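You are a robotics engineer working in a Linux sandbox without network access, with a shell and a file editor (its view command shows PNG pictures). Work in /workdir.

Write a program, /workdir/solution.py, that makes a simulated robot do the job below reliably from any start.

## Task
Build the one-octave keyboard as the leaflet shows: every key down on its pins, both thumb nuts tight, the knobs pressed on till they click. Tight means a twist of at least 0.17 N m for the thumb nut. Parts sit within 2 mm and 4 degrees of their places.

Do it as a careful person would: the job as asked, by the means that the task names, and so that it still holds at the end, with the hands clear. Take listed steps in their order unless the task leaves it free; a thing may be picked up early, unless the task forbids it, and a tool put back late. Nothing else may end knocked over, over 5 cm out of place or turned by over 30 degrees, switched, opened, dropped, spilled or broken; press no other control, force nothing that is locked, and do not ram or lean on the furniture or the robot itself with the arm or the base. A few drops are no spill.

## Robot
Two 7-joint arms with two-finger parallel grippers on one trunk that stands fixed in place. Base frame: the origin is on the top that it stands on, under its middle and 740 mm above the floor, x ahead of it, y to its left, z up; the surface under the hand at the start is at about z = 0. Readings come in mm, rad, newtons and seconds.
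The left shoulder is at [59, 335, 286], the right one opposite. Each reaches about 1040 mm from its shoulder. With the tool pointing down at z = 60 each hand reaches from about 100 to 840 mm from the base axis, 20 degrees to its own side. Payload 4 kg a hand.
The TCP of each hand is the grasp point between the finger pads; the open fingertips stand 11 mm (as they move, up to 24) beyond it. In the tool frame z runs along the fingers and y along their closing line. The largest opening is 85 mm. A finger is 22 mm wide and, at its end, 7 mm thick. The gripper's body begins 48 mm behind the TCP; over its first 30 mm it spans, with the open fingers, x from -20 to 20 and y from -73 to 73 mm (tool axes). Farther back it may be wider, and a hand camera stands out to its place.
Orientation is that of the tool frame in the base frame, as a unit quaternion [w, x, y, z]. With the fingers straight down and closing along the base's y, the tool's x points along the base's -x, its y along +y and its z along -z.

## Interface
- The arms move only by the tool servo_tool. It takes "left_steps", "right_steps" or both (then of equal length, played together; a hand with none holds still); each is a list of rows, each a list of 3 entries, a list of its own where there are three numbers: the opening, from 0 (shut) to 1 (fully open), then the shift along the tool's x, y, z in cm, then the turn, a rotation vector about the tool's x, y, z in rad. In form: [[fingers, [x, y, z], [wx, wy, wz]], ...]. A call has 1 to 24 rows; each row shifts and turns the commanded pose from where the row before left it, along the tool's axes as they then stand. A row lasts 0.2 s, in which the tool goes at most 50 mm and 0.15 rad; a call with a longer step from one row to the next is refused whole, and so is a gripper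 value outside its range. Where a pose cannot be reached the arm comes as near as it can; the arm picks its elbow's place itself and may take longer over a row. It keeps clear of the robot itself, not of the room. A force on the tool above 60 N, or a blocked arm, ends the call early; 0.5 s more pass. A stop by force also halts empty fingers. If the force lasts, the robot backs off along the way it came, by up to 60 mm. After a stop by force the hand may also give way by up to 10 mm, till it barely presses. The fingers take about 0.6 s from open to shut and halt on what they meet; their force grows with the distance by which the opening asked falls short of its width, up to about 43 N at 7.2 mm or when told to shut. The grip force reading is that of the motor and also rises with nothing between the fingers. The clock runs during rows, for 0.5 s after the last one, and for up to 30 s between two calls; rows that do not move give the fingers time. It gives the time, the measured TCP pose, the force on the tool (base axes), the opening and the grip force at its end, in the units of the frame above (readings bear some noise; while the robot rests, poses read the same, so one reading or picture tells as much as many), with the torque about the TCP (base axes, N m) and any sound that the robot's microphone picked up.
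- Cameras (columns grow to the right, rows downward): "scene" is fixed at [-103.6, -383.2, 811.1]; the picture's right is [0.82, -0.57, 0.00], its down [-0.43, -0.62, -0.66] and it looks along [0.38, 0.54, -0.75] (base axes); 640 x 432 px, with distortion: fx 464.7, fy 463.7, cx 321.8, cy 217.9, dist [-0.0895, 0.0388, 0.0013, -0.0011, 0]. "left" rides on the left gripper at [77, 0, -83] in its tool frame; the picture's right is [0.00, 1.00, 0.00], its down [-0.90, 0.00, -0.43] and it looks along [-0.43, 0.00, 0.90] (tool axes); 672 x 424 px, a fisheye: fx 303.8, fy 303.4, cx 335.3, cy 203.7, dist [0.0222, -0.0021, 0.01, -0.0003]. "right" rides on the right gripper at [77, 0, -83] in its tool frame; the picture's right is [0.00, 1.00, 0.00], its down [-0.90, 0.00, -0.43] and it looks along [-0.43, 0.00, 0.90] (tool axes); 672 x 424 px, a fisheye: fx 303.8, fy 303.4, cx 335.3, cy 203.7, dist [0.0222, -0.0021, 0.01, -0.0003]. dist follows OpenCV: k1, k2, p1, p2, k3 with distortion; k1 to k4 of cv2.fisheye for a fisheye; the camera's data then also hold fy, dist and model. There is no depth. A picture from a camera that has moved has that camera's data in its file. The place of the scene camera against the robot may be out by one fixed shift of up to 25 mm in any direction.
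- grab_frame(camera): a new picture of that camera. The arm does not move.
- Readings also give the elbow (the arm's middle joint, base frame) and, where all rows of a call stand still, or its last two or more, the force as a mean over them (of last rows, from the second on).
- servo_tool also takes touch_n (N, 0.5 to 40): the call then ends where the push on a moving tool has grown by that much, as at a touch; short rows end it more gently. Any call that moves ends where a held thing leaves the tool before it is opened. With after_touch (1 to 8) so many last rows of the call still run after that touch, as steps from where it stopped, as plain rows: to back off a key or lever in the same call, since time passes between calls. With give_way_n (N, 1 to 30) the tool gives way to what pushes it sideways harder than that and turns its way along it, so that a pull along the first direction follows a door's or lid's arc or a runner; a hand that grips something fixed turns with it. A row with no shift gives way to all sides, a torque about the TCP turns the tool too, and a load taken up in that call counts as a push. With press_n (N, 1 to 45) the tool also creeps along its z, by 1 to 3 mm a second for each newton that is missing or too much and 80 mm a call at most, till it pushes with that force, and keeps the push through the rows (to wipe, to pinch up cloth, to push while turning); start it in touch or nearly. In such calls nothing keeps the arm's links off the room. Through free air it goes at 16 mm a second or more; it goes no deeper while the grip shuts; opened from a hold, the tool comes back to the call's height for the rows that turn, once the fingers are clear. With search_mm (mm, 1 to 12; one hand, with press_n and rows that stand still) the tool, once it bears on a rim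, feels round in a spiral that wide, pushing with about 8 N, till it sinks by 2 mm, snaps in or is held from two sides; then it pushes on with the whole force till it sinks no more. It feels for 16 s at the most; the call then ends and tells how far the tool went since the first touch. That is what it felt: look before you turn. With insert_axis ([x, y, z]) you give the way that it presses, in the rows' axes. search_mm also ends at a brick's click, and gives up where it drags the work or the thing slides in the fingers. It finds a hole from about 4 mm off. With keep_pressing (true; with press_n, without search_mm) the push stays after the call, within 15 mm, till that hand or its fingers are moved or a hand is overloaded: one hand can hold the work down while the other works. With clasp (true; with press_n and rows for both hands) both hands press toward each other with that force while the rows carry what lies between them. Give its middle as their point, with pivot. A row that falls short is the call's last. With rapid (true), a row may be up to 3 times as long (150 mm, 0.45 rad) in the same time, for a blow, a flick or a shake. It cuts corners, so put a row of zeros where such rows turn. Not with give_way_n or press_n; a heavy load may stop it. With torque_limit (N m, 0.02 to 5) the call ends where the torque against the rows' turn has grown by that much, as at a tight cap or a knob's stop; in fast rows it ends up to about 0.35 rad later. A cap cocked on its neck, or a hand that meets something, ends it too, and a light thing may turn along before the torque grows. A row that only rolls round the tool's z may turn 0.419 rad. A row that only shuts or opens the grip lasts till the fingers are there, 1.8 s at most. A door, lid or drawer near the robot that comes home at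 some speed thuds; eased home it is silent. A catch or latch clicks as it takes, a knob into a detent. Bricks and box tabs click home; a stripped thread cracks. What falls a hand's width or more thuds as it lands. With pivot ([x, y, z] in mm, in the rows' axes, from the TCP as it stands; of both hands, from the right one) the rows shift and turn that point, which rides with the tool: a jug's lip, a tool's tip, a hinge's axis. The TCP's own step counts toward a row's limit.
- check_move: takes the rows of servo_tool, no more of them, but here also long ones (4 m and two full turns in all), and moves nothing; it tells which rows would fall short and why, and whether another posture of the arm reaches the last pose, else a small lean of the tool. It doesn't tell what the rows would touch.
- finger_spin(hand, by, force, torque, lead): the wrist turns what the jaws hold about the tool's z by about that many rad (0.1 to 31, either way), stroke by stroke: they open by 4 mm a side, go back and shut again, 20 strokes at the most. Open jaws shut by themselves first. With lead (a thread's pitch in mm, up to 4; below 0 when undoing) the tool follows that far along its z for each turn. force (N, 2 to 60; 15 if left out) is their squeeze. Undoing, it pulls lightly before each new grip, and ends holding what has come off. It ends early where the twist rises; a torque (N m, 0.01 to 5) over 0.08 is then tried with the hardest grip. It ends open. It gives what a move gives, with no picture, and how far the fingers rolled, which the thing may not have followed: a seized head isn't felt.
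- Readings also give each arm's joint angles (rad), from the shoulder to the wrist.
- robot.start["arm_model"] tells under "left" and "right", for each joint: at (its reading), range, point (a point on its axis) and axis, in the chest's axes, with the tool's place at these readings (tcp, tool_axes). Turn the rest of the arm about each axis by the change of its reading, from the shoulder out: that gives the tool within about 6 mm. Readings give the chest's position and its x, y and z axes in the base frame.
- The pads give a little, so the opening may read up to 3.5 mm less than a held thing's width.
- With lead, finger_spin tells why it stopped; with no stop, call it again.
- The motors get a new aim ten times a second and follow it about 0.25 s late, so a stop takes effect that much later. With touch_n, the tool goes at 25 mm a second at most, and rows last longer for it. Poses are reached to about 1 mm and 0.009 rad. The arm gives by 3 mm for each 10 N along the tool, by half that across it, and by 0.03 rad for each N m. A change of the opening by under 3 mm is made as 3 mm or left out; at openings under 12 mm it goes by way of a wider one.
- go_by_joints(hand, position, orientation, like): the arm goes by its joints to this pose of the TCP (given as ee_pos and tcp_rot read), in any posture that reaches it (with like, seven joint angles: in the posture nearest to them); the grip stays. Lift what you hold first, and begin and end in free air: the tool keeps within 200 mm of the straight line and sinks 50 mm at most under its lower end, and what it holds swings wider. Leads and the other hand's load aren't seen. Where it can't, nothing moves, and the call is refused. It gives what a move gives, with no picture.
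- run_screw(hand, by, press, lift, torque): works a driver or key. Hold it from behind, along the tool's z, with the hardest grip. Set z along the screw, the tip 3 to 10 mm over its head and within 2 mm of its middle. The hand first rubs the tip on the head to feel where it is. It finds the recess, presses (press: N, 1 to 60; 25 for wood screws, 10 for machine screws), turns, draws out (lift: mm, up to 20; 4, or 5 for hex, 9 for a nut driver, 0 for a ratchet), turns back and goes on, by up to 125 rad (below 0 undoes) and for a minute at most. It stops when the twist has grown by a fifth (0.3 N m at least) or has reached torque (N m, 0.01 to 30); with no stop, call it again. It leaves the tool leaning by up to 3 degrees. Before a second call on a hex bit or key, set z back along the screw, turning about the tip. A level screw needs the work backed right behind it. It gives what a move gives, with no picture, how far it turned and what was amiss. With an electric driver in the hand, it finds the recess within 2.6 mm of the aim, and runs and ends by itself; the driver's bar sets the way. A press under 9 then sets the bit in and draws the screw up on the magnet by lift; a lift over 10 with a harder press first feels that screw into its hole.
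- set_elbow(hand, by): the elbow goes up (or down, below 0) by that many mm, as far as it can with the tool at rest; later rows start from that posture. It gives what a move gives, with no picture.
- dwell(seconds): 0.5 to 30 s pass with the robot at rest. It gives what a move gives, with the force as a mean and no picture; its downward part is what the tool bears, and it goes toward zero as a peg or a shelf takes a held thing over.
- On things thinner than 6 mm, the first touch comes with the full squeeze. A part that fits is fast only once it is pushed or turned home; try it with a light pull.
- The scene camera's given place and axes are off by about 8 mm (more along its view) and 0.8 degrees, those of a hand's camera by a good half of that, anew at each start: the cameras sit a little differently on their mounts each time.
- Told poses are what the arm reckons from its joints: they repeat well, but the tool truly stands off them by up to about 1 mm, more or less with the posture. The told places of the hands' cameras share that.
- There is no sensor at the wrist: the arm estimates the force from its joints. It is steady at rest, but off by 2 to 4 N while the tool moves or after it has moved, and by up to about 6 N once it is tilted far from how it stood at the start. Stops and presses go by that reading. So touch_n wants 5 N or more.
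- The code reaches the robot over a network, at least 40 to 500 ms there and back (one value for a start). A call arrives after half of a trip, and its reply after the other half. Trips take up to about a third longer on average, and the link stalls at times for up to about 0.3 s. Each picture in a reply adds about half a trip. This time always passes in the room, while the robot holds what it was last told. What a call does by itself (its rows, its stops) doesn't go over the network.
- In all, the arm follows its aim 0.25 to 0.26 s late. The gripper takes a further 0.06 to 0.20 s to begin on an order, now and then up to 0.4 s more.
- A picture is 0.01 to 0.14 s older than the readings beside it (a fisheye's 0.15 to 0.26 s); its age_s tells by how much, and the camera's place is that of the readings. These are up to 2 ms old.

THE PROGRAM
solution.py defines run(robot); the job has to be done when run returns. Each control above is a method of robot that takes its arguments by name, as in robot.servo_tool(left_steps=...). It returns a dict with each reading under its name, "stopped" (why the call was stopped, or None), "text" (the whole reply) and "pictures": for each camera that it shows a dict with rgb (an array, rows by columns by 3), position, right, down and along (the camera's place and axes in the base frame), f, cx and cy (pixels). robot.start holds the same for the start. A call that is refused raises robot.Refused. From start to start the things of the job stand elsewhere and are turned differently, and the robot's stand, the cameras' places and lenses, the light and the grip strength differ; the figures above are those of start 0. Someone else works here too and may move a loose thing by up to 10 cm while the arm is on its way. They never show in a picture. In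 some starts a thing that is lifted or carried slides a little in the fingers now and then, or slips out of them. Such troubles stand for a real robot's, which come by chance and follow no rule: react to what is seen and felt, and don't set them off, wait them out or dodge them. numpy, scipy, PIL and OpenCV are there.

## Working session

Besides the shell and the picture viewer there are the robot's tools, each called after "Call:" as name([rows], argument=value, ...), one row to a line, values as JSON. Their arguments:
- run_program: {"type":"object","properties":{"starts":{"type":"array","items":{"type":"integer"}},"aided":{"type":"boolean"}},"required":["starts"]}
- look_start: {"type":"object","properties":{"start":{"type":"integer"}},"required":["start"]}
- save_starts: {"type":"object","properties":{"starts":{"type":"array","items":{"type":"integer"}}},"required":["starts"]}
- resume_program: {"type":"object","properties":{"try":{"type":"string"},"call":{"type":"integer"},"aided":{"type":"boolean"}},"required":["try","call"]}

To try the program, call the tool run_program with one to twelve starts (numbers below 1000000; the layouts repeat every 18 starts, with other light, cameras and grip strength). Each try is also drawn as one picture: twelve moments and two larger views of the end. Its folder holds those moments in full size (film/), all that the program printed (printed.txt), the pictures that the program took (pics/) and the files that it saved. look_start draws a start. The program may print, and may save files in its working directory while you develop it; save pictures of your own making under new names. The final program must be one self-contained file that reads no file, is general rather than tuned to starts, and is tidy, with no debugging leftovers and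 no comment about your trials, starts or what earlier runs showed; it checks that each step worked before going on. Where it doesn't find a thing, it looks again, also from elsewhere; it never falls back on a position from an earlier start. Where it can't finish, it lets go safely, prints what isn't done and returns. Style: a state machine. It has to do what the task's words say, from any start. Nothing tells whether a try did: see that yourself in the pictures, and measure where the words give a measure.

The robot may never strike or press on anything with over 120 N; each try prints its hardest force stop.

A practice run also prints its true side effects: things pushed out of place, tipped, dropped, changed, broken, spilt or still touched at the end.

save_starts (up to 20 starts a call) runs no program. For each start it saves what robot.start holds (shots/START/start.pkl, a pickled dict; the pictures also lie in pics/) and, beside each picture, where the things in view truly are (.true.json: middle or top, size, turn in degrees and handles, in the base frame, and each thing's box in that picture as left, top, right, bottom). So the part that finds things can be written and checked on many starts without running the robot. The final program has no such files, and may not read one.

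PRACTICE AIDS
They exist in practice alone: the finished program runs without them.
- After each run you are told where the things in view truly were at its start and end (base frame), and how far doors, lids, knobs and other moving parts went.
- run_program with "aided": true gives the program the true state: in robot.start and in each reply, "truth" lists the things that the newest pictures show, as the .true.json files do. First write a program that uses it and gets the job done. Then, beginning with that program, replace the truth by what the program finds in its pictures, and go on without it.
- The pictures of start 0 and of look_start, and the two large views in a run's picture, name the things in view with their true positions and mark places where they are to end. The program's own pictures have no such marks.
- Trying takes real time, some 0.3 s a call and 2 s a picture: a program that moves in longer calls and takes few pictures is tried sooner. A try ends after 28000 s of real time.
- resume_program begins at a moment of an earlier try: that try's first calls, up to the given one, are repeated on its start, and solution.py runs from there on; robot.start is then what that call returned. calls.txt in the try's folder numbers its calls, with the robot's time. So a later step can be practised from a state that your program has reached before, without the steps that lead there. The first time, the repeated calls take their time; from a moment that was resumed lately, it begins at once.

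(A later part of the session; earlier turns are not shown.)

```bash
cd /workdir; ls; wc -l src/*.py
```

```text
dev
pics
runs
shots
solution.py
src
src_old1
src_v1
src_v2
src_v3
src_v4
src_v5
start0
tmp
tools_montage.py
    83 src/a_geom.py
   292 src/b_vision.py
   206 src/c_models.py
    22 src/d_calib.py
   215 src/e_arm.py
   429 src/f_find.py
   298 src/g_plan.py
   652 src/h_job.py
  2197 total
```

```bash
cd /workdir; cat src/f_find.py
```

```text
# ---------------------------------------------------------------- finding things on the table

CELL, MAP_LOW, MAP_HIGH = 2.0, vec(-60, -840), vec(780, 840)
GROUND = np.stack(np.meshgrid(*map(np.arange, MAP_LOW, MAP_HIGH, (CELL, CELL)), 0), -1)[:, :, 0]
TABLE_TINT = (0.08, -0.36)


def on_map(cells, points):
    """What a map of the table holds under the points."""
    index = np.clip((points[..., :2] - MAP_LOW) / CELL, 0, vec(*GROUND.shape[1::-1]) - 1).astype(int)
    return cells[index[..., 1], index[..., 0]]


def height_map(known):
    """How high the known shapes stand on each cell."""
    heights = np.zeros(GROUND.shape[:2], np.float32)
    boxes = [pose(list(product(*block.T))) for shape, pose in known for block in shape.blocks]
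    for corners in sorted(boxes, key=lambda corners: corners[:, 2].max()):
        outline = cv2.convexHull(np.round((corners[:, :2] - MAP_LOW) / CELL).astype(np.int32))
        cv2.fillConvexPoly(heights, outline, float(corners[:, 2].max()))
    return heights


def ramp(value, start, end):
    return np.clip((value - start) / (end - start), 0, 1)


def disc(width):
    cells = 2 * round(width / CELL / 2) + 1
    return cv2.getStructuringElement(cv2.MORPH_ELLIPSE, (cells, cells))


def rectangle(x0, y0, x1, y1):
    return np.array([(x0, y0), (x1, y0), (x1, y1), (x0, y1)], float)


def circle(radius):
    angles = np.arange(24) * math.pi / 12
    return radius * np.c_[np.cos(angles), np.sin(angles)]


# How much a spot looks like a colour, from how much redder, bluer and brighter it is than the table.
COLOURS = {
    "white": lambda r, b, l: ramp(l, 0.12, 0.4) * ramp(np.hypot(r, b), 0.5, 0.3),
    "black": lambda r, b, l: ramp(l, -0.25, -1.2) * ramp(np.hypot(r, b), 0.4, 0.2),
    "green": lambda r, b, l: ramp(r, -0.08, -0.22) * ramp(b, 0.3, 0.1),
    "red": lambda r, b, l: ramp(r, 0.3, 0.6) * ramp(b, -0.5, -0.3),
    "yellow": lambda r, b, l: ramp(b, -0.3, -0.7) * ramp(r, 0.65, 0.45),
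    "orange": lambda r, b, l: ramp(r, 0.15, 0.45) * ramp(b, 0.0, -0.3),
}


def even_patches(tones, usable, width):
    """Numbers the patches of even tone that are at least so wide; 0 is no patch."""
    rough = cv2.morphologyEx(cv2.GaussianBlur(tones, (0, 0), 1), cv2.MORPH_GRADIENT, disc(6)).max(2)
    even = cv2.morphologyEx((usable & (rough < 0.12)).astype(np.uint8), cv2.MORPH_OPEN, disc(width))
    return cv2.connectedComponents(even)[1]


def touching(patches, spots):
    return np.isin(patches, patches[spots]) & (patches > 0)


def spread(tones, where):
    """Fills a map smoothly from the given cells."""
    sums = np.dstack([tones * where[..., None], where]).astype(np.float32)
    small = cv2.resize(sums, None, fx=0.25, fy=0.25, interpolation=cv2.INTER_AREA)
    sums = sum(cv2.GaussianBlur(small, (0, 0), width) / width ** 2 for width in (1.5, 5, 15, 45)) + 1e-12
    return cv2.resize(sums[..., :3] / sums[..., 3:], tones.shape[1::-1])


class TopView:
    """Pictures laid over each other as if seen from straight above."""

    def __init__(self, views):
        self.views = views
        self.layers = {}
        tones, seen = self.fused(0)
        self.patches = even_patches(tones, seen & (norm(tones[..., :2] - TABLE_TINT) < 0.25), 16)
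        wide = cv2.erode((self.patches > 0).astype(np.uint8), disc(48), borderValue=0) > 0
        self.table = spread(tones, touching(self.patches, wide))

    def fused(self, z):
        """The tones of whatever lies at this height, and where the pictures show any."""
        if z not in self.layers:
            points, total, weights = GROUND + z * Z, 0, 1e-9
            for view in self.views:
                tones = view.sample(view.project(points), view.tones)
                weight = (tones[..., 3:] * unit(points - view.camera.p)[..., 2:] ** 6).astype(np.float32)
                total, weights = total + weight * tones[..., :3], weights + weight
            self.layers[z] = total / weights, weights[..., 0] > 0.03
        return self.layers[z]

    def colour(self, name, z):
        tones, seen = self.fused(z)
        return (COLOURS[name](*cv2.split(tones - self.table)) * seen).astype(np.float32)

    def search(self, pattern, turns, least):
        """Poses of the spots that look like the pattern, best first.

        A pattern lists a colour, a height, the outlines that have it and the width of a rim that has not.
        """
        maps = [self.colour(name, z) for name, z, _, _ in pattern]
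        half = int(max(norm(outline).max() + rim for _, _, outlines, rim in pattern for outline in outlines) / CELL) + 2
        best, best_yaw = np.zeros((2, *maps[0].shape), np.float32)
        for yaw in np.arange(turns) * 2 * math.pi / turns:
            score = 0
            for layer, (_, _, outlines, rim) in zip(maps, pattern):
                fine = np.zeros((4 * (2 * half + 1),) * 2, np.uint8)
                for outline in outlines:
                    corners = 4 * (outline @ rot((0, 0, yaw))[:2, :2].T / CELL + half) + 1.5
                    cv2.fillPoly(fine, [np.round(corners * 16).astype(np.int32)], 255, shift=4)
                inside = cv2.resize(fine, None, fx=0.25, fy=0.25, interpolation=cv2.INTER_AREA) / np.float32(255)
                around = cv2.dilate(inside, disc(2 * rim)) - inside
                score += cv2.filter2D(layer, -1, inside / inside.sum() - around / around.sum(),
                                      borderType=cv2.BORDER_CONSTANT) / len(pattern)
            best_yaw[score > best] = yaw
            best = np.maximum(best, score)
        peaks = (best == cv2.dilate(best, disc(20))) & (best > least)
        order = np.argsort(-best[peaks])
        return [Pose.flat(*place, yaw) for place, yaw in zip(GROUND[peaks][order], best_yaw[peaks][order])]

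    def clutter(self, known):
        """How high unknown things may stand on each cell: up to where a picture shows bare table behind."""
        parts = (height_map(known) > 0).astype(np.uint8)
        distance = CELL * cv2.distanceTransform(1 - parts, cv2.DIST_L2, 5)
        table = touching(self.patches, (distance > 12) & (distance < 30)) & (distance > 12)
        expected, masks = spread(self.fused(0)[0], table), []
        for view in self.views:
            tones = view.sample(view.project(GROUND), view.tones)
            off = tones[..., :3] - expected
            alike = (tones[..., 3] > 0.99) & (norm(off[..., :2]) < 0.13) & (off[..., 2] > -0.5) & (off[..., 2] < 0.25)
            patches = even_patches(tones[..., :3], alike, 6)
            bare = touching(patches, (table | (distance < 20)) & (abs(off[..., 2]) < 0.15))
            masks.append(cv2.dilate(bare.astype(np.uint8), disc(6)))
        heights, hidden = np.zeros(parts.shape, np.float32), distance > 14
        for z in range(0, 300, 10):
            for view, mask in zip(self.views, masks):
                scale = 1 - z / view.camera.p[2]
                if scale > 0.2:
                    shift = (1 - scale) * (view.camera.p[:2] - MAP_LOW) / CELL
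                    hidden &= cv2.warpAffine(mask, np.c_[np.eye(2) * scale, shift], parts.shape[::-1]) == 0
            heights[hidden] = z + 10
        return cv2.morphologyEx(heights, cv2.MORPH_OPEN, disc(16))


@dataclass(eq=False)
class Thing:
    """A loose part and where it lies."""
    kind: Kind
    pose: Pose
    merit: float = 1.0
    shunned: list = field(default_factory=list)     # grips that met something

    def resembles(self, other):
        change = self.pose.twist_to(other.pose)
        return self.kind is other.kind and norm(change[:3]) < 5 and norm(change[3:]) < 0.15

    @property
    def rest(self):
        return max(RESTS, key=lambda rest: rest[2] @ self.pose.R[2])

    @property
    def turns(self):
        """How far it is from upright."""
        return next(turns for rest, turns in zip(RESTS, self.kind.turns) if rest is self.rest)

    @property
    def level(self):
        """Which of its directions is upward when it rests on a flat."""
        up = self.pose.R[2]
        return unit(up * (1, 1, 0)) if self.kind.round and abs(up[2]) < 0.7 else self.rest[2]

    @property
    def propped(self):
        """Whether it leans or lies on something else."""
        height = self.pose.p[2] - self.kind.drop(self.pose.R) - STAND_HEIGHT * (self.kind is PANEL_KIND)
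        return self.level @ self.pose.R[2] < math.cos(0.1) or height > 6

    def turned(self, turn):
        """The same, turned about its middle."""
        return replace(self, pose=self.pose @ Pose(self.kind.middle, turn) @ Pose(-self.kind.middle))


HALF_TURN = Pose.flat(0, 0, 0, math.pi)
LEAST_MERIT = 0.25
STAND_HEIGHT = 17.0
# the kinds that one pattern finds, the pattern, its least score and the height that they lie at
FAMILIES = [([PANEL_KIND], [("green", 23, [rectangle(-111, -29, 111, 29)], 12)], 0.5, STAND_HEIGHT),
            (WHITE_KINDS, [("white", 16, [rectangle(-8, -64, 8, 64)], 10)], 0.35, 0),
            ([NUT_KIND], [("yellow", 16, [circle(11.8)], 8)], 0.45, 0),
            ([KNOB_KIND], [("white", 16, [circle(6.5)], 6), ("orange", 16, [circle(11)], 8)], 0.22, 0),
            ([BLACK_KIND], [("black", 23, [rectangle(-7, -39, 7, 39)], 16)], 0.25, 0)]


def case_pattern(placed):
    """The case from above, with the steps that are done."""
    keys = [step.seat.p[0] for step in placed if step.kind in WHITE_KINDS]
    bare = max(keys) + PITCH / 2 if keys else -94
    covered = any(step.kind is PANEL_KIND for step in placed)
    pattern = [("green", 47, [rectangle(-111, 26, 111, 84)], 12) if covered else
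               ("black", 40, [rectangle(-94, 49, 94, 83)], 12)]
    if keys:
        pattern.append(("white", 33, [rectangle(-94, -82, bare, -37)], 12))
    if bare < 60:
        for colour, stripes in (("red", ((-70, -50), (-30, -14), (26, 46))), ("green", ((-83, -70), (-50, -30), (-14, 26)))):
            pattern.append((colour, 16, [rectangle(bare, front, 94, rear) for front, rear in stripes], 12))
    return pattern


def best_views(views, point, count=5):
    seeing = [view for view in views if view.inside(view.project(point), 20) and not view.behind_hand(point[None])[0]]
    return sorted(seeing, key=lambda view: norm(view.camera.p - point))[:count]


def covers(shape, pose, points, margin=0.0):
    """Which points lie over the shape or within a margin of it."""
    local = pose.inv()(points)[..., None, :2]
    return ((local > shape.blocks[:, 0, :2] - margin) & (local < shape.blocks[:, 1, :2] + margin)).all(-1).any(-1)


def lattice(low, high, spacing):
    axes = [np.linspace(a, b, 1 + math.ceil((b - a) / spacing)) for a, b in zip(low, high)]
    return np.stack(np.meshgrid(*axes), -1).reshape(-1, 3)


def depth_in(shape, pose, points):
    """How deep each point lies in the shape; negative outside."""
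    local = pose.inv()(points)[:, None]
    return np.minimum(local - shape.blocks[:, 0], shape.blocks[:, 1] - local).min(2).max(1)


def identify(views, kinds, guess, others):
    """Each of the kinds, each way round, fitted upright near the guess; best first."""
    def fitted(kind, start):
        pose = fit_shape(views, kind.shape, start, (2, 2, 0.7, 0.002, 0.002, 0.04), (4, 3, 2), others).pose
        return Thing(kind, pose, merit(views, kind.shape, pose, others))
    doubt = vec(4, 4, 0, 0, 0, 0 if kinds[0].round else 10 / max(kinds[0].size))
    options = [fitted(kind, scan_shape(views, kind.shape, start, doubt, others, 800 // len(kinds)))
               for kind in kinds for start in ((guess,) if kind.round else (guess, guess @ HALF_TURN))]
    leader = max(options, key=lambda thing: thing.merit)
    options += [fitted(kind, start) for kind in kinds for start in (guess, leader.pose)]
    return sorted(options, key=lambda thing: -thing.merit)


def refit(views, thing, others, free=False):
    """The thing as the pictures show it, if it has not moved far. Unless it is free to tilt, it stays on its flat."""
    shape, up = thing.kind.shape, abs(thing.level)
    doubt = vec(1.5, 1.5, 1.5, 0.03, 0.03, 0.03) if free or thing.propped else np.r_[2 - 1.3 * up, 0.003 + 0.03 * up]
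    start = scan_shape(views, shape, thing.pose, doubt * (1, 1, 1, 0.4, 0.4, 0.4), others, 200)
    pose = fit_shape(views, shape, start, doubt, (4, 3, 2), others).pose
    return replace(thing, pose=pose, merit=merit(views, shape, pose, others))


def right_side_up(views, thing):
    """Some parts have the same outline when turned over, and only a mark tells which face is which.

    A white key, which then looks like its mirror image, has a hole under its head. A knob has a bare metal cap.
    """
    kind = thing.kind

    def top_shows(z, outward):
        spot, votes = vec(0, 0 if kind.round else HEAD_HOLE, z), []
        for view in best_views(views, thing.pose(spot)):
            if outward * unit(thing.pose.inv()(view.camera.p) - spot)[2] > 0.3:
                inner, outer = (view.sample(view.project(thing.pose(spot + np.c_[ring, np.zeros(len(ring))])), view.tones)
                                for ring in (np.vstack([circle(0.7), circle(2)]), circle(5 if kind.round else 6)))
                votes.append(np.median(outer[:, 0]) - 0.3 if kind.round else outer[:, 2].min() - inner[:, 2].min() - 0.25)
        return -(np.median(votes) if kind.round else max(votes)) if votes else 0
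    if kind in WHITE_KINDS + [KNOB_KIND] and top_shows(0, -1) > top_shows(kind.size[2], 1):
        return replace(thing.turned(RESTS[5]), kind={C_KEY: E_KEY, E_KEY: C_KEY}.get(kind, kind))
    return thing


def on_seat(views, kind, seat, others):
    """Whether the pictures show the part there."""
    tilt = 0.001 if kind.round else 0.008
    pose = fit_shape(views, kind.shape, seat, (0.6, 0.6, 1, tilt, tilt, 0.005), (3, 2, 2), others).pose
    note("checked", seat.twist_to(pose), merit(views, kind.shape, pose, others))
    return merit(views, kind.shape, pose, others) > 0.8 * LEAST_MERIT


def find_things(top, wanted, fixed):
    """The loose parts of the wanted kinds; fixed lists the shapes and poses of what else is known."""
    things = []
    for kinds, pattern, least, z in FAMILIES:
        count = sum(kind in kinds for kind in wanted)
        known, found = fixed + [(thing.kind.shape, thing.pose) for thing in things], []
        hits = top.search(pattern, 1 if kinds[0].round else 90, least) if count else []
        hits = [hit.raised(z) for hit in hits if not any(covers(shape, pose, hit.p, 5) for shape, pose in known)]
        for guess in hits[:2 * count + 8]:
            views = best_views(top.views, guess.p)
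            if len(views) > 1 and sum(thing.merit > 0.45 for thing in found) < count:
                found.append(right_side_up(views, identify(views, kinds, guess, known)[0]))
                found.sort(key=lambda thing: -thing.merit)
                found = [thing for i, thing in enumerate(found) if thing.merit > LEAST_MERIT
                         and not any(covers(other.kind.shape, other.pose, thing.pose.p, 5) for other in found[:i])]
        things += found[:count]
    return things


class Clues:
    """Where a picture shows a colour, and edges of each direction that the known shapes do not explain."""

    def __init__(self, view, colour, table, known):
        self.view = view
        tones, self.clear = view.tones[..., :3], view.tones[..., 3]
        self.colour = cv2.GaussianBlur(COLOURS[colour](*cv2.split(tones - table)).astype(np.float32), (0, 0), 1.5)
        smooth = cv2.GaussianBlur(np.sqrt(view.image + 8), (0, 0), 0.8)
        across, down = (cv2.Sobel(smooth, -1, *order) / 8 for order in ((1, 0), (0, 1)))
        self.edges = np.zeros((8, *self.clear.shape), np.uint8)
        for k, angle in enumerate(np.arange(8) * math.pi / 8):
            c, s = math.cos(angle), math.sin(angle)
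            step = norm(c * down - s * across) - 1.5 * norm(c * across + s * down)
            self.edges[k] = 255 * ramp(step, 0.1, 0.5) * self.clear
        for shape, pose in known:
            match = match_edges(view, shape, pose, 2, [other for other in known if other[1] is not pose])
            for (x, y), normal in zip(match.found.round().astype(int), match.normals):
                for k in round(math.atan2(-normal[0], normal[1]) * 8 / math.pi) + np.arange(-1, 2):
                    cv2.circle(self.edges[k % 8], (int(x), int(y)), 3, 0, -1)
        self.reach = self.edges

    def widen(self, by):
        ring = cv2.getStructuringElement(cv2.MORPH_ELLIPSE, (2 * by + 1,) * 2)
        self.reach = np.array([cv2.GaussianBlur(cv2.dilate(layer, ring), (0, 0), 0.7 * by) for layer in self.edges])

    def at(self, points):
        height, width = self.clear.shape
        pixels = self.view.project(points)
        column, row = np.moveaxis(np.clip(pixels + 0.5, 0, (width - 1, height - 1)).astype(int), -1, 0)
        return pixels, (row, column)

    def coloured(self, points):
        spots = self.at(points)[1]
        return self.colour[spots] * self.clear[spots], self.clear[spots]

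    def outlined(self, rows, places, turns):
        """For many poses at once, how many of the edge points lie on edges and how many are in view."""
        sight = unit(np.einsum("nij,ni->nj", turns, self.view.camera.p - places))
        facing_a, facing_b = sight @ rows[:, 6:9].T, sight @ rows[:, 9:12].T
        shows = (facing_a * facing_b < 0) + 0.5 * (rows[:, 13] > 0) * (facing_a > 0.12) * (facing_b > 0.12)
        pixels, spots = self.at(rows[:, 0:3] @ turns.transpose(0, 2, 1) + places[:, None])
        way = self.at((rows[:, 0:3] + rows[:, 3:6]) @ turns.transpose(0, 2, 1) + places[:, None])[0] - pixels
        direction = np.round(np.arctan2(way[..., 1], way[..., 0]) * 8 / math.pi).astype(int) % 8
        weight = shows * self.clear[spots]
        return (weight * self.reach[(direction, *spots)]).sum(1) / 255, weight.sum(1)


def find_fallen(top, kind, near, radius, known):
    """A part that may lie any way up and on top of others: many random poses, of which the best breed on."""
    random, views = np.random.default_rng(0), top.views
    clues = [Clues(view, kind.colour, on_map(top.table, near.p), known) for view in views]
    taken = cv2.erode(height_map(known), disc(4))
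    rows = kind.shape.edges[kind.shape.edges[:, 15] == 0] - np.r_[kind.middle, np.zeros(13)]
    core = np.linspace(-0.42, 0.42, 9)[:, None] * np.diag(kind.size)[np.argmax(kind.size)]

    def share(parts, doubt):
        shown, count = sum(map(np.array, parts))
        return shown / (count + doubt)

    def colour(points):
        free = ramp(points[..., 2] - on_map(taken, points), -4, 0)
        return share((clue.coloured(points + 0.3 * min(kind.size) * Z) for clue in clues), 0.5) * free - 0.5 * (1 - free)

    def remoteness(places):
        return (norm((places - near.p)[..., :2]) / radius) ** 2

    def score(some, places, turns):
        return (0.7 * np.minimum(colour(core @ turns.transpose(0, 2, 1) + places[:, None]), 0.6).mean(1)
                + share((clue.outlined(some, places, turns) for clue in clues), 20) - 0.08 * remoteness(places))

    def jolts(count, size):
        return Rotation.from_rotvec(random.normal(size=(count, 3)) * size).as_matrix()
    spots = random.uniform((-radius, -radius, 3), (radius, radius, 70), (120000, 3)) + near.p * (1, 1, 0)
    weight = np.maximum(colour(spots), 0) ** 3 * np.exp(-1.5 * remoteness(spots)) + 1e-9
    count, odds = 16000, vec(10, 10, 1, 1, 18, 10) * (vec(*kind.turns) < NEVER)
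    places = spots[random.choice(len(spots), count, p=weight / weight.sum())]
    turns = (jolts(count, random.choice((0.02, 0.2), (count, 1))) @ jolts(count, (0, 0, 9))
             @ np.array(RESTS)[random.choice(6, count, p=odds / odds.sum())])
    places[:500], turns[:500] = near(kind.middle) + random.normal(size=(500, 3)) * 4, jolts(500, 0.05) @ near.R
    for widening, shift in ((4, 6), (4, 5), (3, 4), (3, 4), (2, 3), (2, 2), (2, 2), (1, 1.5), (1, 1), (1, 0)):
        for clue in clues:
            clue.widen(widening)
        places[:, 2] = np.maximum(places[:, 2], kind.drop(turns) + turns[:, 2] @ kind.middle - 3 * kind.round)
        some = rows[random.permutation(len(rows))[:90]]
        order = np.argsort(-np.concatenate([score(some, places[i:i + 1000], turns[i:i + 1000])
                                            for i in range(0, len(places), 1000)]))
        ways = np.c_[places[order, :2] // 16, turns[order, 2] // 1.01, turns[order, 0, 1] > 0]
        best = np.union1d(*(order[np.sort(np.unique(groups.astype(int), axis=0, return_index=True)[1])[:most]]
                            for groups, most in ((ways, 90 if shift else 5), (places[order, :2] // 60, 12 if shift else 4))))
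        parents = np.repeat(best, 25 if shift else 1)
        size = shift * random.uniform(size=(len(parents), 1)) * (np.arange(len(parents))[:, None] % 25 > 0)
        places = places[parents] + random.normal(size=(len(parents), 3)) * size
        turns = turns[parents] @ jolts(len(parents), size / np.maximum(max(kind.size) / 2 - vec(*kind.size) / 2, 15))

    def fitted(thing):
        thing = refit(views, refit(views, thing, known, True), known, True)
        if not thing.propped:
            thing = refit(views, thing.turned(rot(np.cross(thing.level, thing.pose.R[2]))), known)
        body = thing.pose(np.vstack([lattice(low, high, 4) for low, high in kind.shape.blocks]))
        overlap = np.mean(np.max([depth_in(shape, pose, body) for shape, pose in known], axis=0) > 1)
        sunk = norm(thing.level * kind.size) / 2 - thing.pose(kind.middle)[2]
        thing.merit *= (ramp(colour(thing.pose(core + kind.middle)).mean(), -0.1, 0.2) * ramp(overlap, 0.2, 0.05)
                        * (1 - 0.3 * ramp(sunk, 2, 4)) * (thing.turns < NEVER))
        return thing
    found = [fitted(Thing(kind, Pose(place - turn @ kind.middle, turn))) for place, turn in zip(places, turns)]
    leader = max(found, key=lambda thing: thing.merit - 0.1 * remoteness(thing.pose.p))
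    found += [fitted(leader.turned(rest @ flip.R)) for rest, flip in product(RESTS, (Pose(), HALF_TURN))
              if kind.round or abs(rest[1, 1]) > 0.9]
    return right_side_up(views, max(found, key=lambda thing: thing.merit - 0.1 * remoteness(thing.pose.p)))


def fit_held(view, kind, gripped, lead):
    """Where a part is in the fingers: as it was gripped, unless a pose that it may have slid to leads by so much."""
    closing, pads = abs(gripped.R.T @ view.tool.R[:, 1]), view.tool.backed(-20)

    def fitted(start, slide, turn, reaches):
        doubt = np.r_[0.3 + slide * (1 - closing) * (1, 1, 0.6), 0.003 + turn * closing]
        fit = fit_shape([view], kind.shape, start, doubt, reaches)
        return agreement([view], kind.shape, fit.pose), fit
    score, fit = fitted(gripped, 0.8, 0.002 if kind.round else 0.012, (5, 3, 2, 2))
    slid = []
    for along, down, turn in product((-4, 0, 4), (1, 4, 7), np.arange(-3, 4) * 0.04):
        other = fitted(pads @ Pose((along, 0, down), rot(turn * Y)) @ pads.inv() @ gripped, 1.2, 0.02, (4, 2))
        slid.append((other[0] - 0.01 * math.hypot(along, down) - 0.3 * abs(turn), *other))
    _, other_score, other_fit = max(slid, key=lambda option: option[0])
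    return other_fit if other_score > score + lead else fit
```

```bash
cd /workdir; sed -n 1,330p src/h_job.py
```

```text
# ---------------------------------------------------------------- the job

SURVEY_HEIGHT, TRAVEL_HEIGHT, CARRY_HEIGHT = 300.0, 125.0, 42.0
SURVEY_STOPS = [(290, -1.15, 0.5), (470, -0.75, 0.6), (400, -0.15, 0.5), (420, 0.45, 0.4), (300, 1.0, 0.4)]
CLOSE_STOPS = [(1.0, 147), (2.6, 117), (4.2, 147)]
TOUCH, NUT_TORQUE, CARRY_STRIDE = 9, 0.25, 22
SLIDE_LEADS = (0.13, 0.08, 0.3, 0.03)      # for each try to fit a part, how clear a slide in the fingers has to be
MOST_SETBACKS, DETOUR_COST = 16, 4.0


def note(*words):
    pass


class Job:
    """The state machine: each state does its work, checks it and returns the next state."""

    def __init__(self, robot):
        self.robot = robot
        self.arms = [Arm(robot, "left"), Arm(robot, "right")]
        self.parked = set()
        self.room, self.things, self.views = Room(), [], []
        self.case = None
        self.built, self.done = CASE, []
        self.grasp = self.path = None
        self.held = self.gripped = None     # the part's pose in the tool's frame, now and when it was taken
        self.lost = None        # where a part that has to be looked for was last
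        self.cornered = None    # a part that the fingers cannot get around
        self.home = False       # whether the part was felt or heard to go home
        self.setbacks = self.surveys = self.shifts = self.tries = self.returns = 0

    # ---- helpers

    @property
    def step(self):
        return STEPS[len(self.done)]

    @property
    def arm(self):
        return self.grasp.arm

    @property
    def ready_arms(self):
        return [arm for arm in self.arms if arm.calibrated]

    @property
    def wanted(self):
        return [step.kind for step in STEPS[len(self.done):]]

    @property
    def stage(self):
        """The steps that the case has to stand right for: first the keys, then all the rest."""
        return [step for step in STEPS[len(self.done):] if (step.kind in KEY_KINDS) == (self.step.kind in KEY_KINDS)]

    def candidates(self):
        """The things that may serve for this step. A white key of which there is one too many may be misread."""
        kinds = [thing.kind for thing in self.things]
        surplus = [thing for thing in self.things if kinds.count(thing.kind) > self.wanted.count(thing.kind)
                   and thing.kind in WHITE_KINDS and thing.merit < 1]
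        if surplus and self.step.kind in WHITE_KINDS and self.step.kind not in kinds:
            min(surplus, key=lambda thing: thing.merit).kind = self.step.kind
        return [thing for thing in self.things if thing.kind is self.step.kind]

    def loose(self, but=None):
        return [(thing.kind.shape, thing.pose) for thing in self.things if thing is not but]

    def visible(self, but=None):
        return self.loose(but) + [(self.built, self.case)]

    def around_case(self, but=None):
        return self.loose(but) + [(TRUNK, Pose())]

    def obstacles(self, but=None):
        return self.around_case(but) + ([] if self.case is None else [(self.built, self.case), (PINS, self.case)])

    def setback(self, reason, state):
        print(f"{self.step.name}: {reason}")
        self.setbacks += 1
        return state if self.setbacks <= MOST_SETBACKS else self.finish

    def route(self, arm, goal, height, body=None, but=None):
        """A path that the arm can follow, or None."""
        body = hand_points(arm.opening) if body is None else body
        swing = arm.swing(goal)
        for goal_swing in (swing, swing + (2 * math.pi if swing < 2.9 else -2 * math.pi)):
            if -1.5 < goal_swing < 7.3:
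                path = plan_route(arm, self.room, self.obstacles(but), goal, goal_swing, body, height)
                if arm.can_follow(path):
                    return path
        return None

    def travel(self, arm, goal, height):
        path = self.route(arm, goal, height)
        self.parked.discard(arm)
        return path is not None and arm.go_or_return(path)

    def park(self, arm):
        if arm not in self.parked:
            swings = sorted((0.6, 1.8, 2.9, 4.0, 5.2), key=lambda swing: abs(swing - arm.winding()))
            goals = [arm.facing(340, 1.2, SURVEY_HEIGHT, swing) for swing in swings]
            if any(self.travel(arm, goal, height) for height in (220, 0) for goal in goals):
                if arm.flipped or arm.joints[1] < -0.1 or abs(arm.joints[2]) > 0.9:
                    arm.straighten()
            self.parked.add(arm)

    def nearest_arms(self, point):
        return sorted(self.ready_arms, key=lambda arm: abs(arm.polar(point)[0] - 430) + 150 * (arm in self.parked))

    def use(self, arm):
        """Gets the other arm out of the way."""
        self.park(self.arms[arm is self.arms[0]])

    def view_closely(self, arm, point, beyond):
        """Pictures of a spot from three sides, each from as low as there is room for."""
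        self.use(arm)
        if arm.gap < FULL_OPENING - 5:
            self.travel(arm, arm.within_reach(arm.tool.raised(max(0, 160 - arm.tool.p[2]))), 0)
        arm.opening, views = FULL_OPENING, []
        for swing, lowest in CLOSE_STOPS:
            yaw = arm.polar(point)[1] + arm.sign * swing
            x, y = point[:2] + beyond * vec(math.cos(yaw), math.sin(yaw))
            inward = unit((arm.shoulder - point) * (1, 1, 0))
            for higher, nearer in sorted(product((0, 40, 80, 130), (0, 55, 110)), key=sum):
                goal = arm.within_reach(hand_pose(x, y, lowest + higher, yaw).shifted(nearer * inward))
                body = goal.raised(-12)(hand_points(FULL_OPENING))
                if strain(arm, goal) < math.inf and self.room.crowding(body, self.obstacles()) < 1:
                    if self.travel(arm, goal, 200 if norm(goal.p - arm.tool.p) > 150 else 0):
                        views.append(arm.look())
                    break
        return views

    def follow_case(self, views, others=()):
        """Finds the case anew, since it is light and may move with the work. False if it does not show."""
        fit = fit_shape(views, self.built, self.case, (1.5, 1.5, 0.4, 0.001, 0.001, 0.006), (5, 3, 2, 2), others)
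        note("case", self.case.twist_to(fit.pose), fit.support, fit.count)
        if fit.support < 0.6:
            doubt = vec(4, 4, 0.4, 0.001, 0.001, 0.03)
            start = scan_shape(views, self.built, self.case, doubt * (1, 1, 0, 0, 0, 1), others)
            moved = fit_shape(views, self.built, self.case, doubt, (4, 3, 2, 2), others, start)
            note("case moved", self.case.twist_to(moved.pose), moved.support, moved.count)
            fit = moved if moved.support > fit.support + 0.1 else fit
        if fit.support > 0.4:
            self.case = fit.pose
        return fit.support > 0.4

    def is_seated(self, views):
        """Whether the part was felt to go home and is also seen there."""
        return self.home and on_seat(views, self.step.kind, self.case @ self.step.seat, [(self.built, self.case)])

    def is_caught(self, thing):
        """Whether a part is on its pins or its post, where it may yet be brought home."""
        kind, off = thing.kind, (self.case @ self.step.seat).inv() @ thing.pose
        aside = off(kind.middle) - kind.middle
        straight = norm(aside[:2]) < 2.5 and off.tilt < 0.15 and abs(off.yaw) < 0.07
        return (aside[2] < kind.caught and (norm(aside[:2]) < 10 if kind.round else straight)
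                and self.returns < (1 if thing.turns else 2))

    def lift_bars(self):
        for arm in self.arms:
            arm.barred = []

    def back_off(self):
        self.arm.move(self.arm.within_reach(self.arm.tool.backed(LOOK_HEIGHT)))

    def over_goal(self, height):
        """The tool's pose with the held part this high over where it is going."""
        goal = self.grasp.rest or self.case @ self.grasp.seat
        return goal.raised(height) @ self.held.inv()

    def bring(self, clearance):
        """Takes the held part to this height over where it is going."""
        arm, goal = self.arm, self.over_goal(clearance)
        body = cargo_points(self.grasp.thing.kind, self.held, self.grasp.width)
        hanging = max(tool.p[2] - tool(body)[:, 2].min() for tool in (arm.tool, goal))
        height = max(CARRY_HEIGHT + hanging, goal.p[2] + 6, arm.tool.p[2] + 30)
        path = self.route(arm, goal.raised(6), height, body)
        return path is not None and arm.follow(path, stride=CARRY_STRIDE) and arm.move(goal, rest=2, touch_n=TOUCH)

    def lost_grip(self):
        return self.arm.gap < self.grasp.narrowest - 4.5

    def mislay(self, thing, reason):
        self.things.remove(thing)
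        self.lost = thing.pose
        return self.setback(reason, self.search)

    # ---- states that find things

    def start(self):
        for arm in self.arms[::-1]:
            if arm.flipped or arm.joints[1] < -0.1 or abs(arm.joints[2]) > 1.1:
                self.park(arm)
        return self.survey

    def survey(self):
        self.views = []
        shift = (0, 0.2, -0.2)[self.surveys % 3]
        self.surveys += 1
        for arm in self.arms:
            self.use(arm)
            if arm.tool.p[2] < 200:
                self.travel(arm, arm.within_reach(arm.tool.raised(200 - arm.tool.p[2])), 0)
            arm.opening = FULL_OPENING
            for radius, azimuth, swing in SURVEY_STOPS[::arm.sign]:
                if self.travel(arm, arm.facing(radius, azimuth + shift, SURVEY_HEIGHT, swing, -0.25), SURVEY_HEIGHT):
                    self.views.append((arm, arm.look()))
        if not any(arm.calibrated or self.case is None for arm, _ in self.views):
            return self.setback("no hand could look around", self.survey)
        return self.calibrate if self.case is None else self.take_stock

    def calibrate(self):
        for self.case in TopView([view for _, view in self.views]).search(case_pattern([]), 120, 0.2)[:2]:
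            found = False
            for arm in self.arms[::-1]:
                views = self.view_closely(arm, self.case.p, 37)
                mount, case, support = calibrate(views, self.case) if len(views) > 1 else (None, None, 0)
                note(arm.side, "calibrated", support, case, mount)
                if support > 0.65:
                    arm.mount, arm.calibrated, self.case, found = mount, True, case, True
                    self.views += [(arm, view) for view in views]
            if found:
                return self.take_stock
        self.case = None
        return self.setback("the case is not to be seen", self.survey)

    def take_stock(self):
        for arm, view in self.views:
            view.camera = view.tool @ arm.mount
        top, self.views = TopView([view for arm, view in self.views if arm.calibrated]), []
        views = best_views(top.views, self.case.p) or top.views
        if merit(views, self.built, self.case) < LEAST_MERIT:
            guesses = [self.case] + top.search(case_pattern(self.done), 120, 0.2)[:3]
            fits = [fit_shape(best_views(top.views, guess.p) or views, self.built, guess, (5, 5, 0.5, 0.001, 0.001, 0.04))
                    for guess in guesses]
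            self.case = max(fits, key=lambda fit: fit.support).pose
            note("case found again", self.case, [fit.support for fit in fits])
        wanted, fallen, self.things = self.wanted, [thing for thing in self.things if thing.turns or thing.propped], []
        for thing in fallen:
            if thing.kind in wanted and not thing.shunned:
                wanted.remove(thing.kind)
                self.things.append(thing)
        self.things += find_things(top, wanted, self.visible())
        self.room = Room(top.clutter(self.visible()))
        note("things", self.things)
        if not self.candidates():
            near = self.lost or Pose(MIDDLE_OF_TABLE)
            self.lost = find_fallen(top, self.step.kind, near, 300 + 100 * self.setbacks, self.visible()).pose
            return self.setback("not to be seen", self.search)
        return self.choose

    def search(self):
        """Looks closely for a part that has fallen or been moved."""
        for arm in self.nearest_arms(self.lost.p):
            if len(views := self.view_closely(arm, self.lost.p, 10)) > 1:
                break
        else:
            return self.survey
        if norm(self.lost.p - self.case.p) < 150:
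            self.follow_case(views)
        if self.is_seated(views):
            return self.accept
        self.things = [refit(views, thing, self.visible(thing)) if norm(thing.pose.p - self.lost.p) < 100 else thing
                       for thing in self.things]
        self.things = [thing for thing in self.things if thing.merit > LEAST_MERIT / 2]
        found = find_fallen(TopView(views), self.step.kind, self.lost, 140, self.visible())
        note("searched", found, found.turns, found.propped)
        if found.merit < LEAST_MERIT:
            return self.survey
        felt, self.lost, self.home = self.home, None, False
        if self.is_caught(found):
            return self.accept if felt and found.kind.round else self.return_to_seat
        self.things.append(found)
        return self.choose

    # ---- states that make room

    def drag(self):
        """Draws a cornered part into the open."""
        thing = self.cornered
        shift, ways = drags(self.ready_arms, thing, self.room, self.obstacles(thing))
        for arm, tool in ways[:12]:
            self.use(arm)
            arm.opening = 0
            path = self.route(arm, tool.raised(12), TRAVEL_HEIGHT, but=thing)
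            if path and arm.can_follow(path + [tool, tool.shifted(shift)]):
                self.parked.discard(arm)
                note("drag", shift, tool)
                if arm.follow(path, rest=4) and not arm.move(tool.raised(-10), touch_n=6, stride=2):
                    arm.move(start := arm.tool.raised(-2))
                    arm.move(start.shifted(shift), touch_n=18, stride=8)
                    thing.pose = thing.pose.shifted(arm.tool.p - start.p)
                arm.move(arm.within_reach(arm.tool.raised(LOOK_HEIGHT)))
                break
        return self.mislay(thing, "drawn into the open")

    def shift_case(self):
        """Slides the case by its rear block, because some of its seats are out of both arms' reach."""
        self.shifts += 1
        goal = better_place(self.ready_arms, self.case, self.stage, self.room, self.around_case())
        ways = [grasp for arm in self.ready_arms
                for grasp in grasps(arm, Thing(CASE_KIND, self.case), self.room, self.obstacles())]
        for self.grasp in sorted(ways, key=lambda way: way.cost + strain(way.arm, goal @ way.grip))[:8]:
            arm, take, put = self.arm, self.case @ self.grasp.grip, goal @ self.grasp.grip
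            self.use(arm)
            arm.opening = self.grasp.opening
            path = self.route(arm, take.backed(LOOK_HEIGHT), TRAVEL_HEIGHT)
            note("shift", goal, self.grasp)
            if path and arm.can_follow(path + [take, put, put.backed(LOOK_HEIGHT)]):
                self.parked.discard(arm)
                if arm.follow(path) and arm.settle(take.backed(25)) and arm.settle(take, touch_n=TOUCH):
                    arm.set_opening(0)
                    arm.move(put, touch_n=25)
                    self.case = self.case.nudged(self.case.twist_to(arm.tool @ self.grasp.grip.inv()) * (1, 1, 0, 0, 0, 1))
                    arm.set_opening(self.grasp.width + 5)
                self.back_off()
                return self.survey
        return self.choose

    # ---- states that fetch a part

    def cheapest(self, thing):
        ways = [grasp for arm in self.ready_arms for grasp in grasps(arm, thing, self.room, self.obstacles(thing))]
        for grasp in ways:
            grasp.cost += 0.5 * (grasp.arm in self.parked)
        return by_cost(ways)

    def to_seat(self, ways, thing):
        options = []
```

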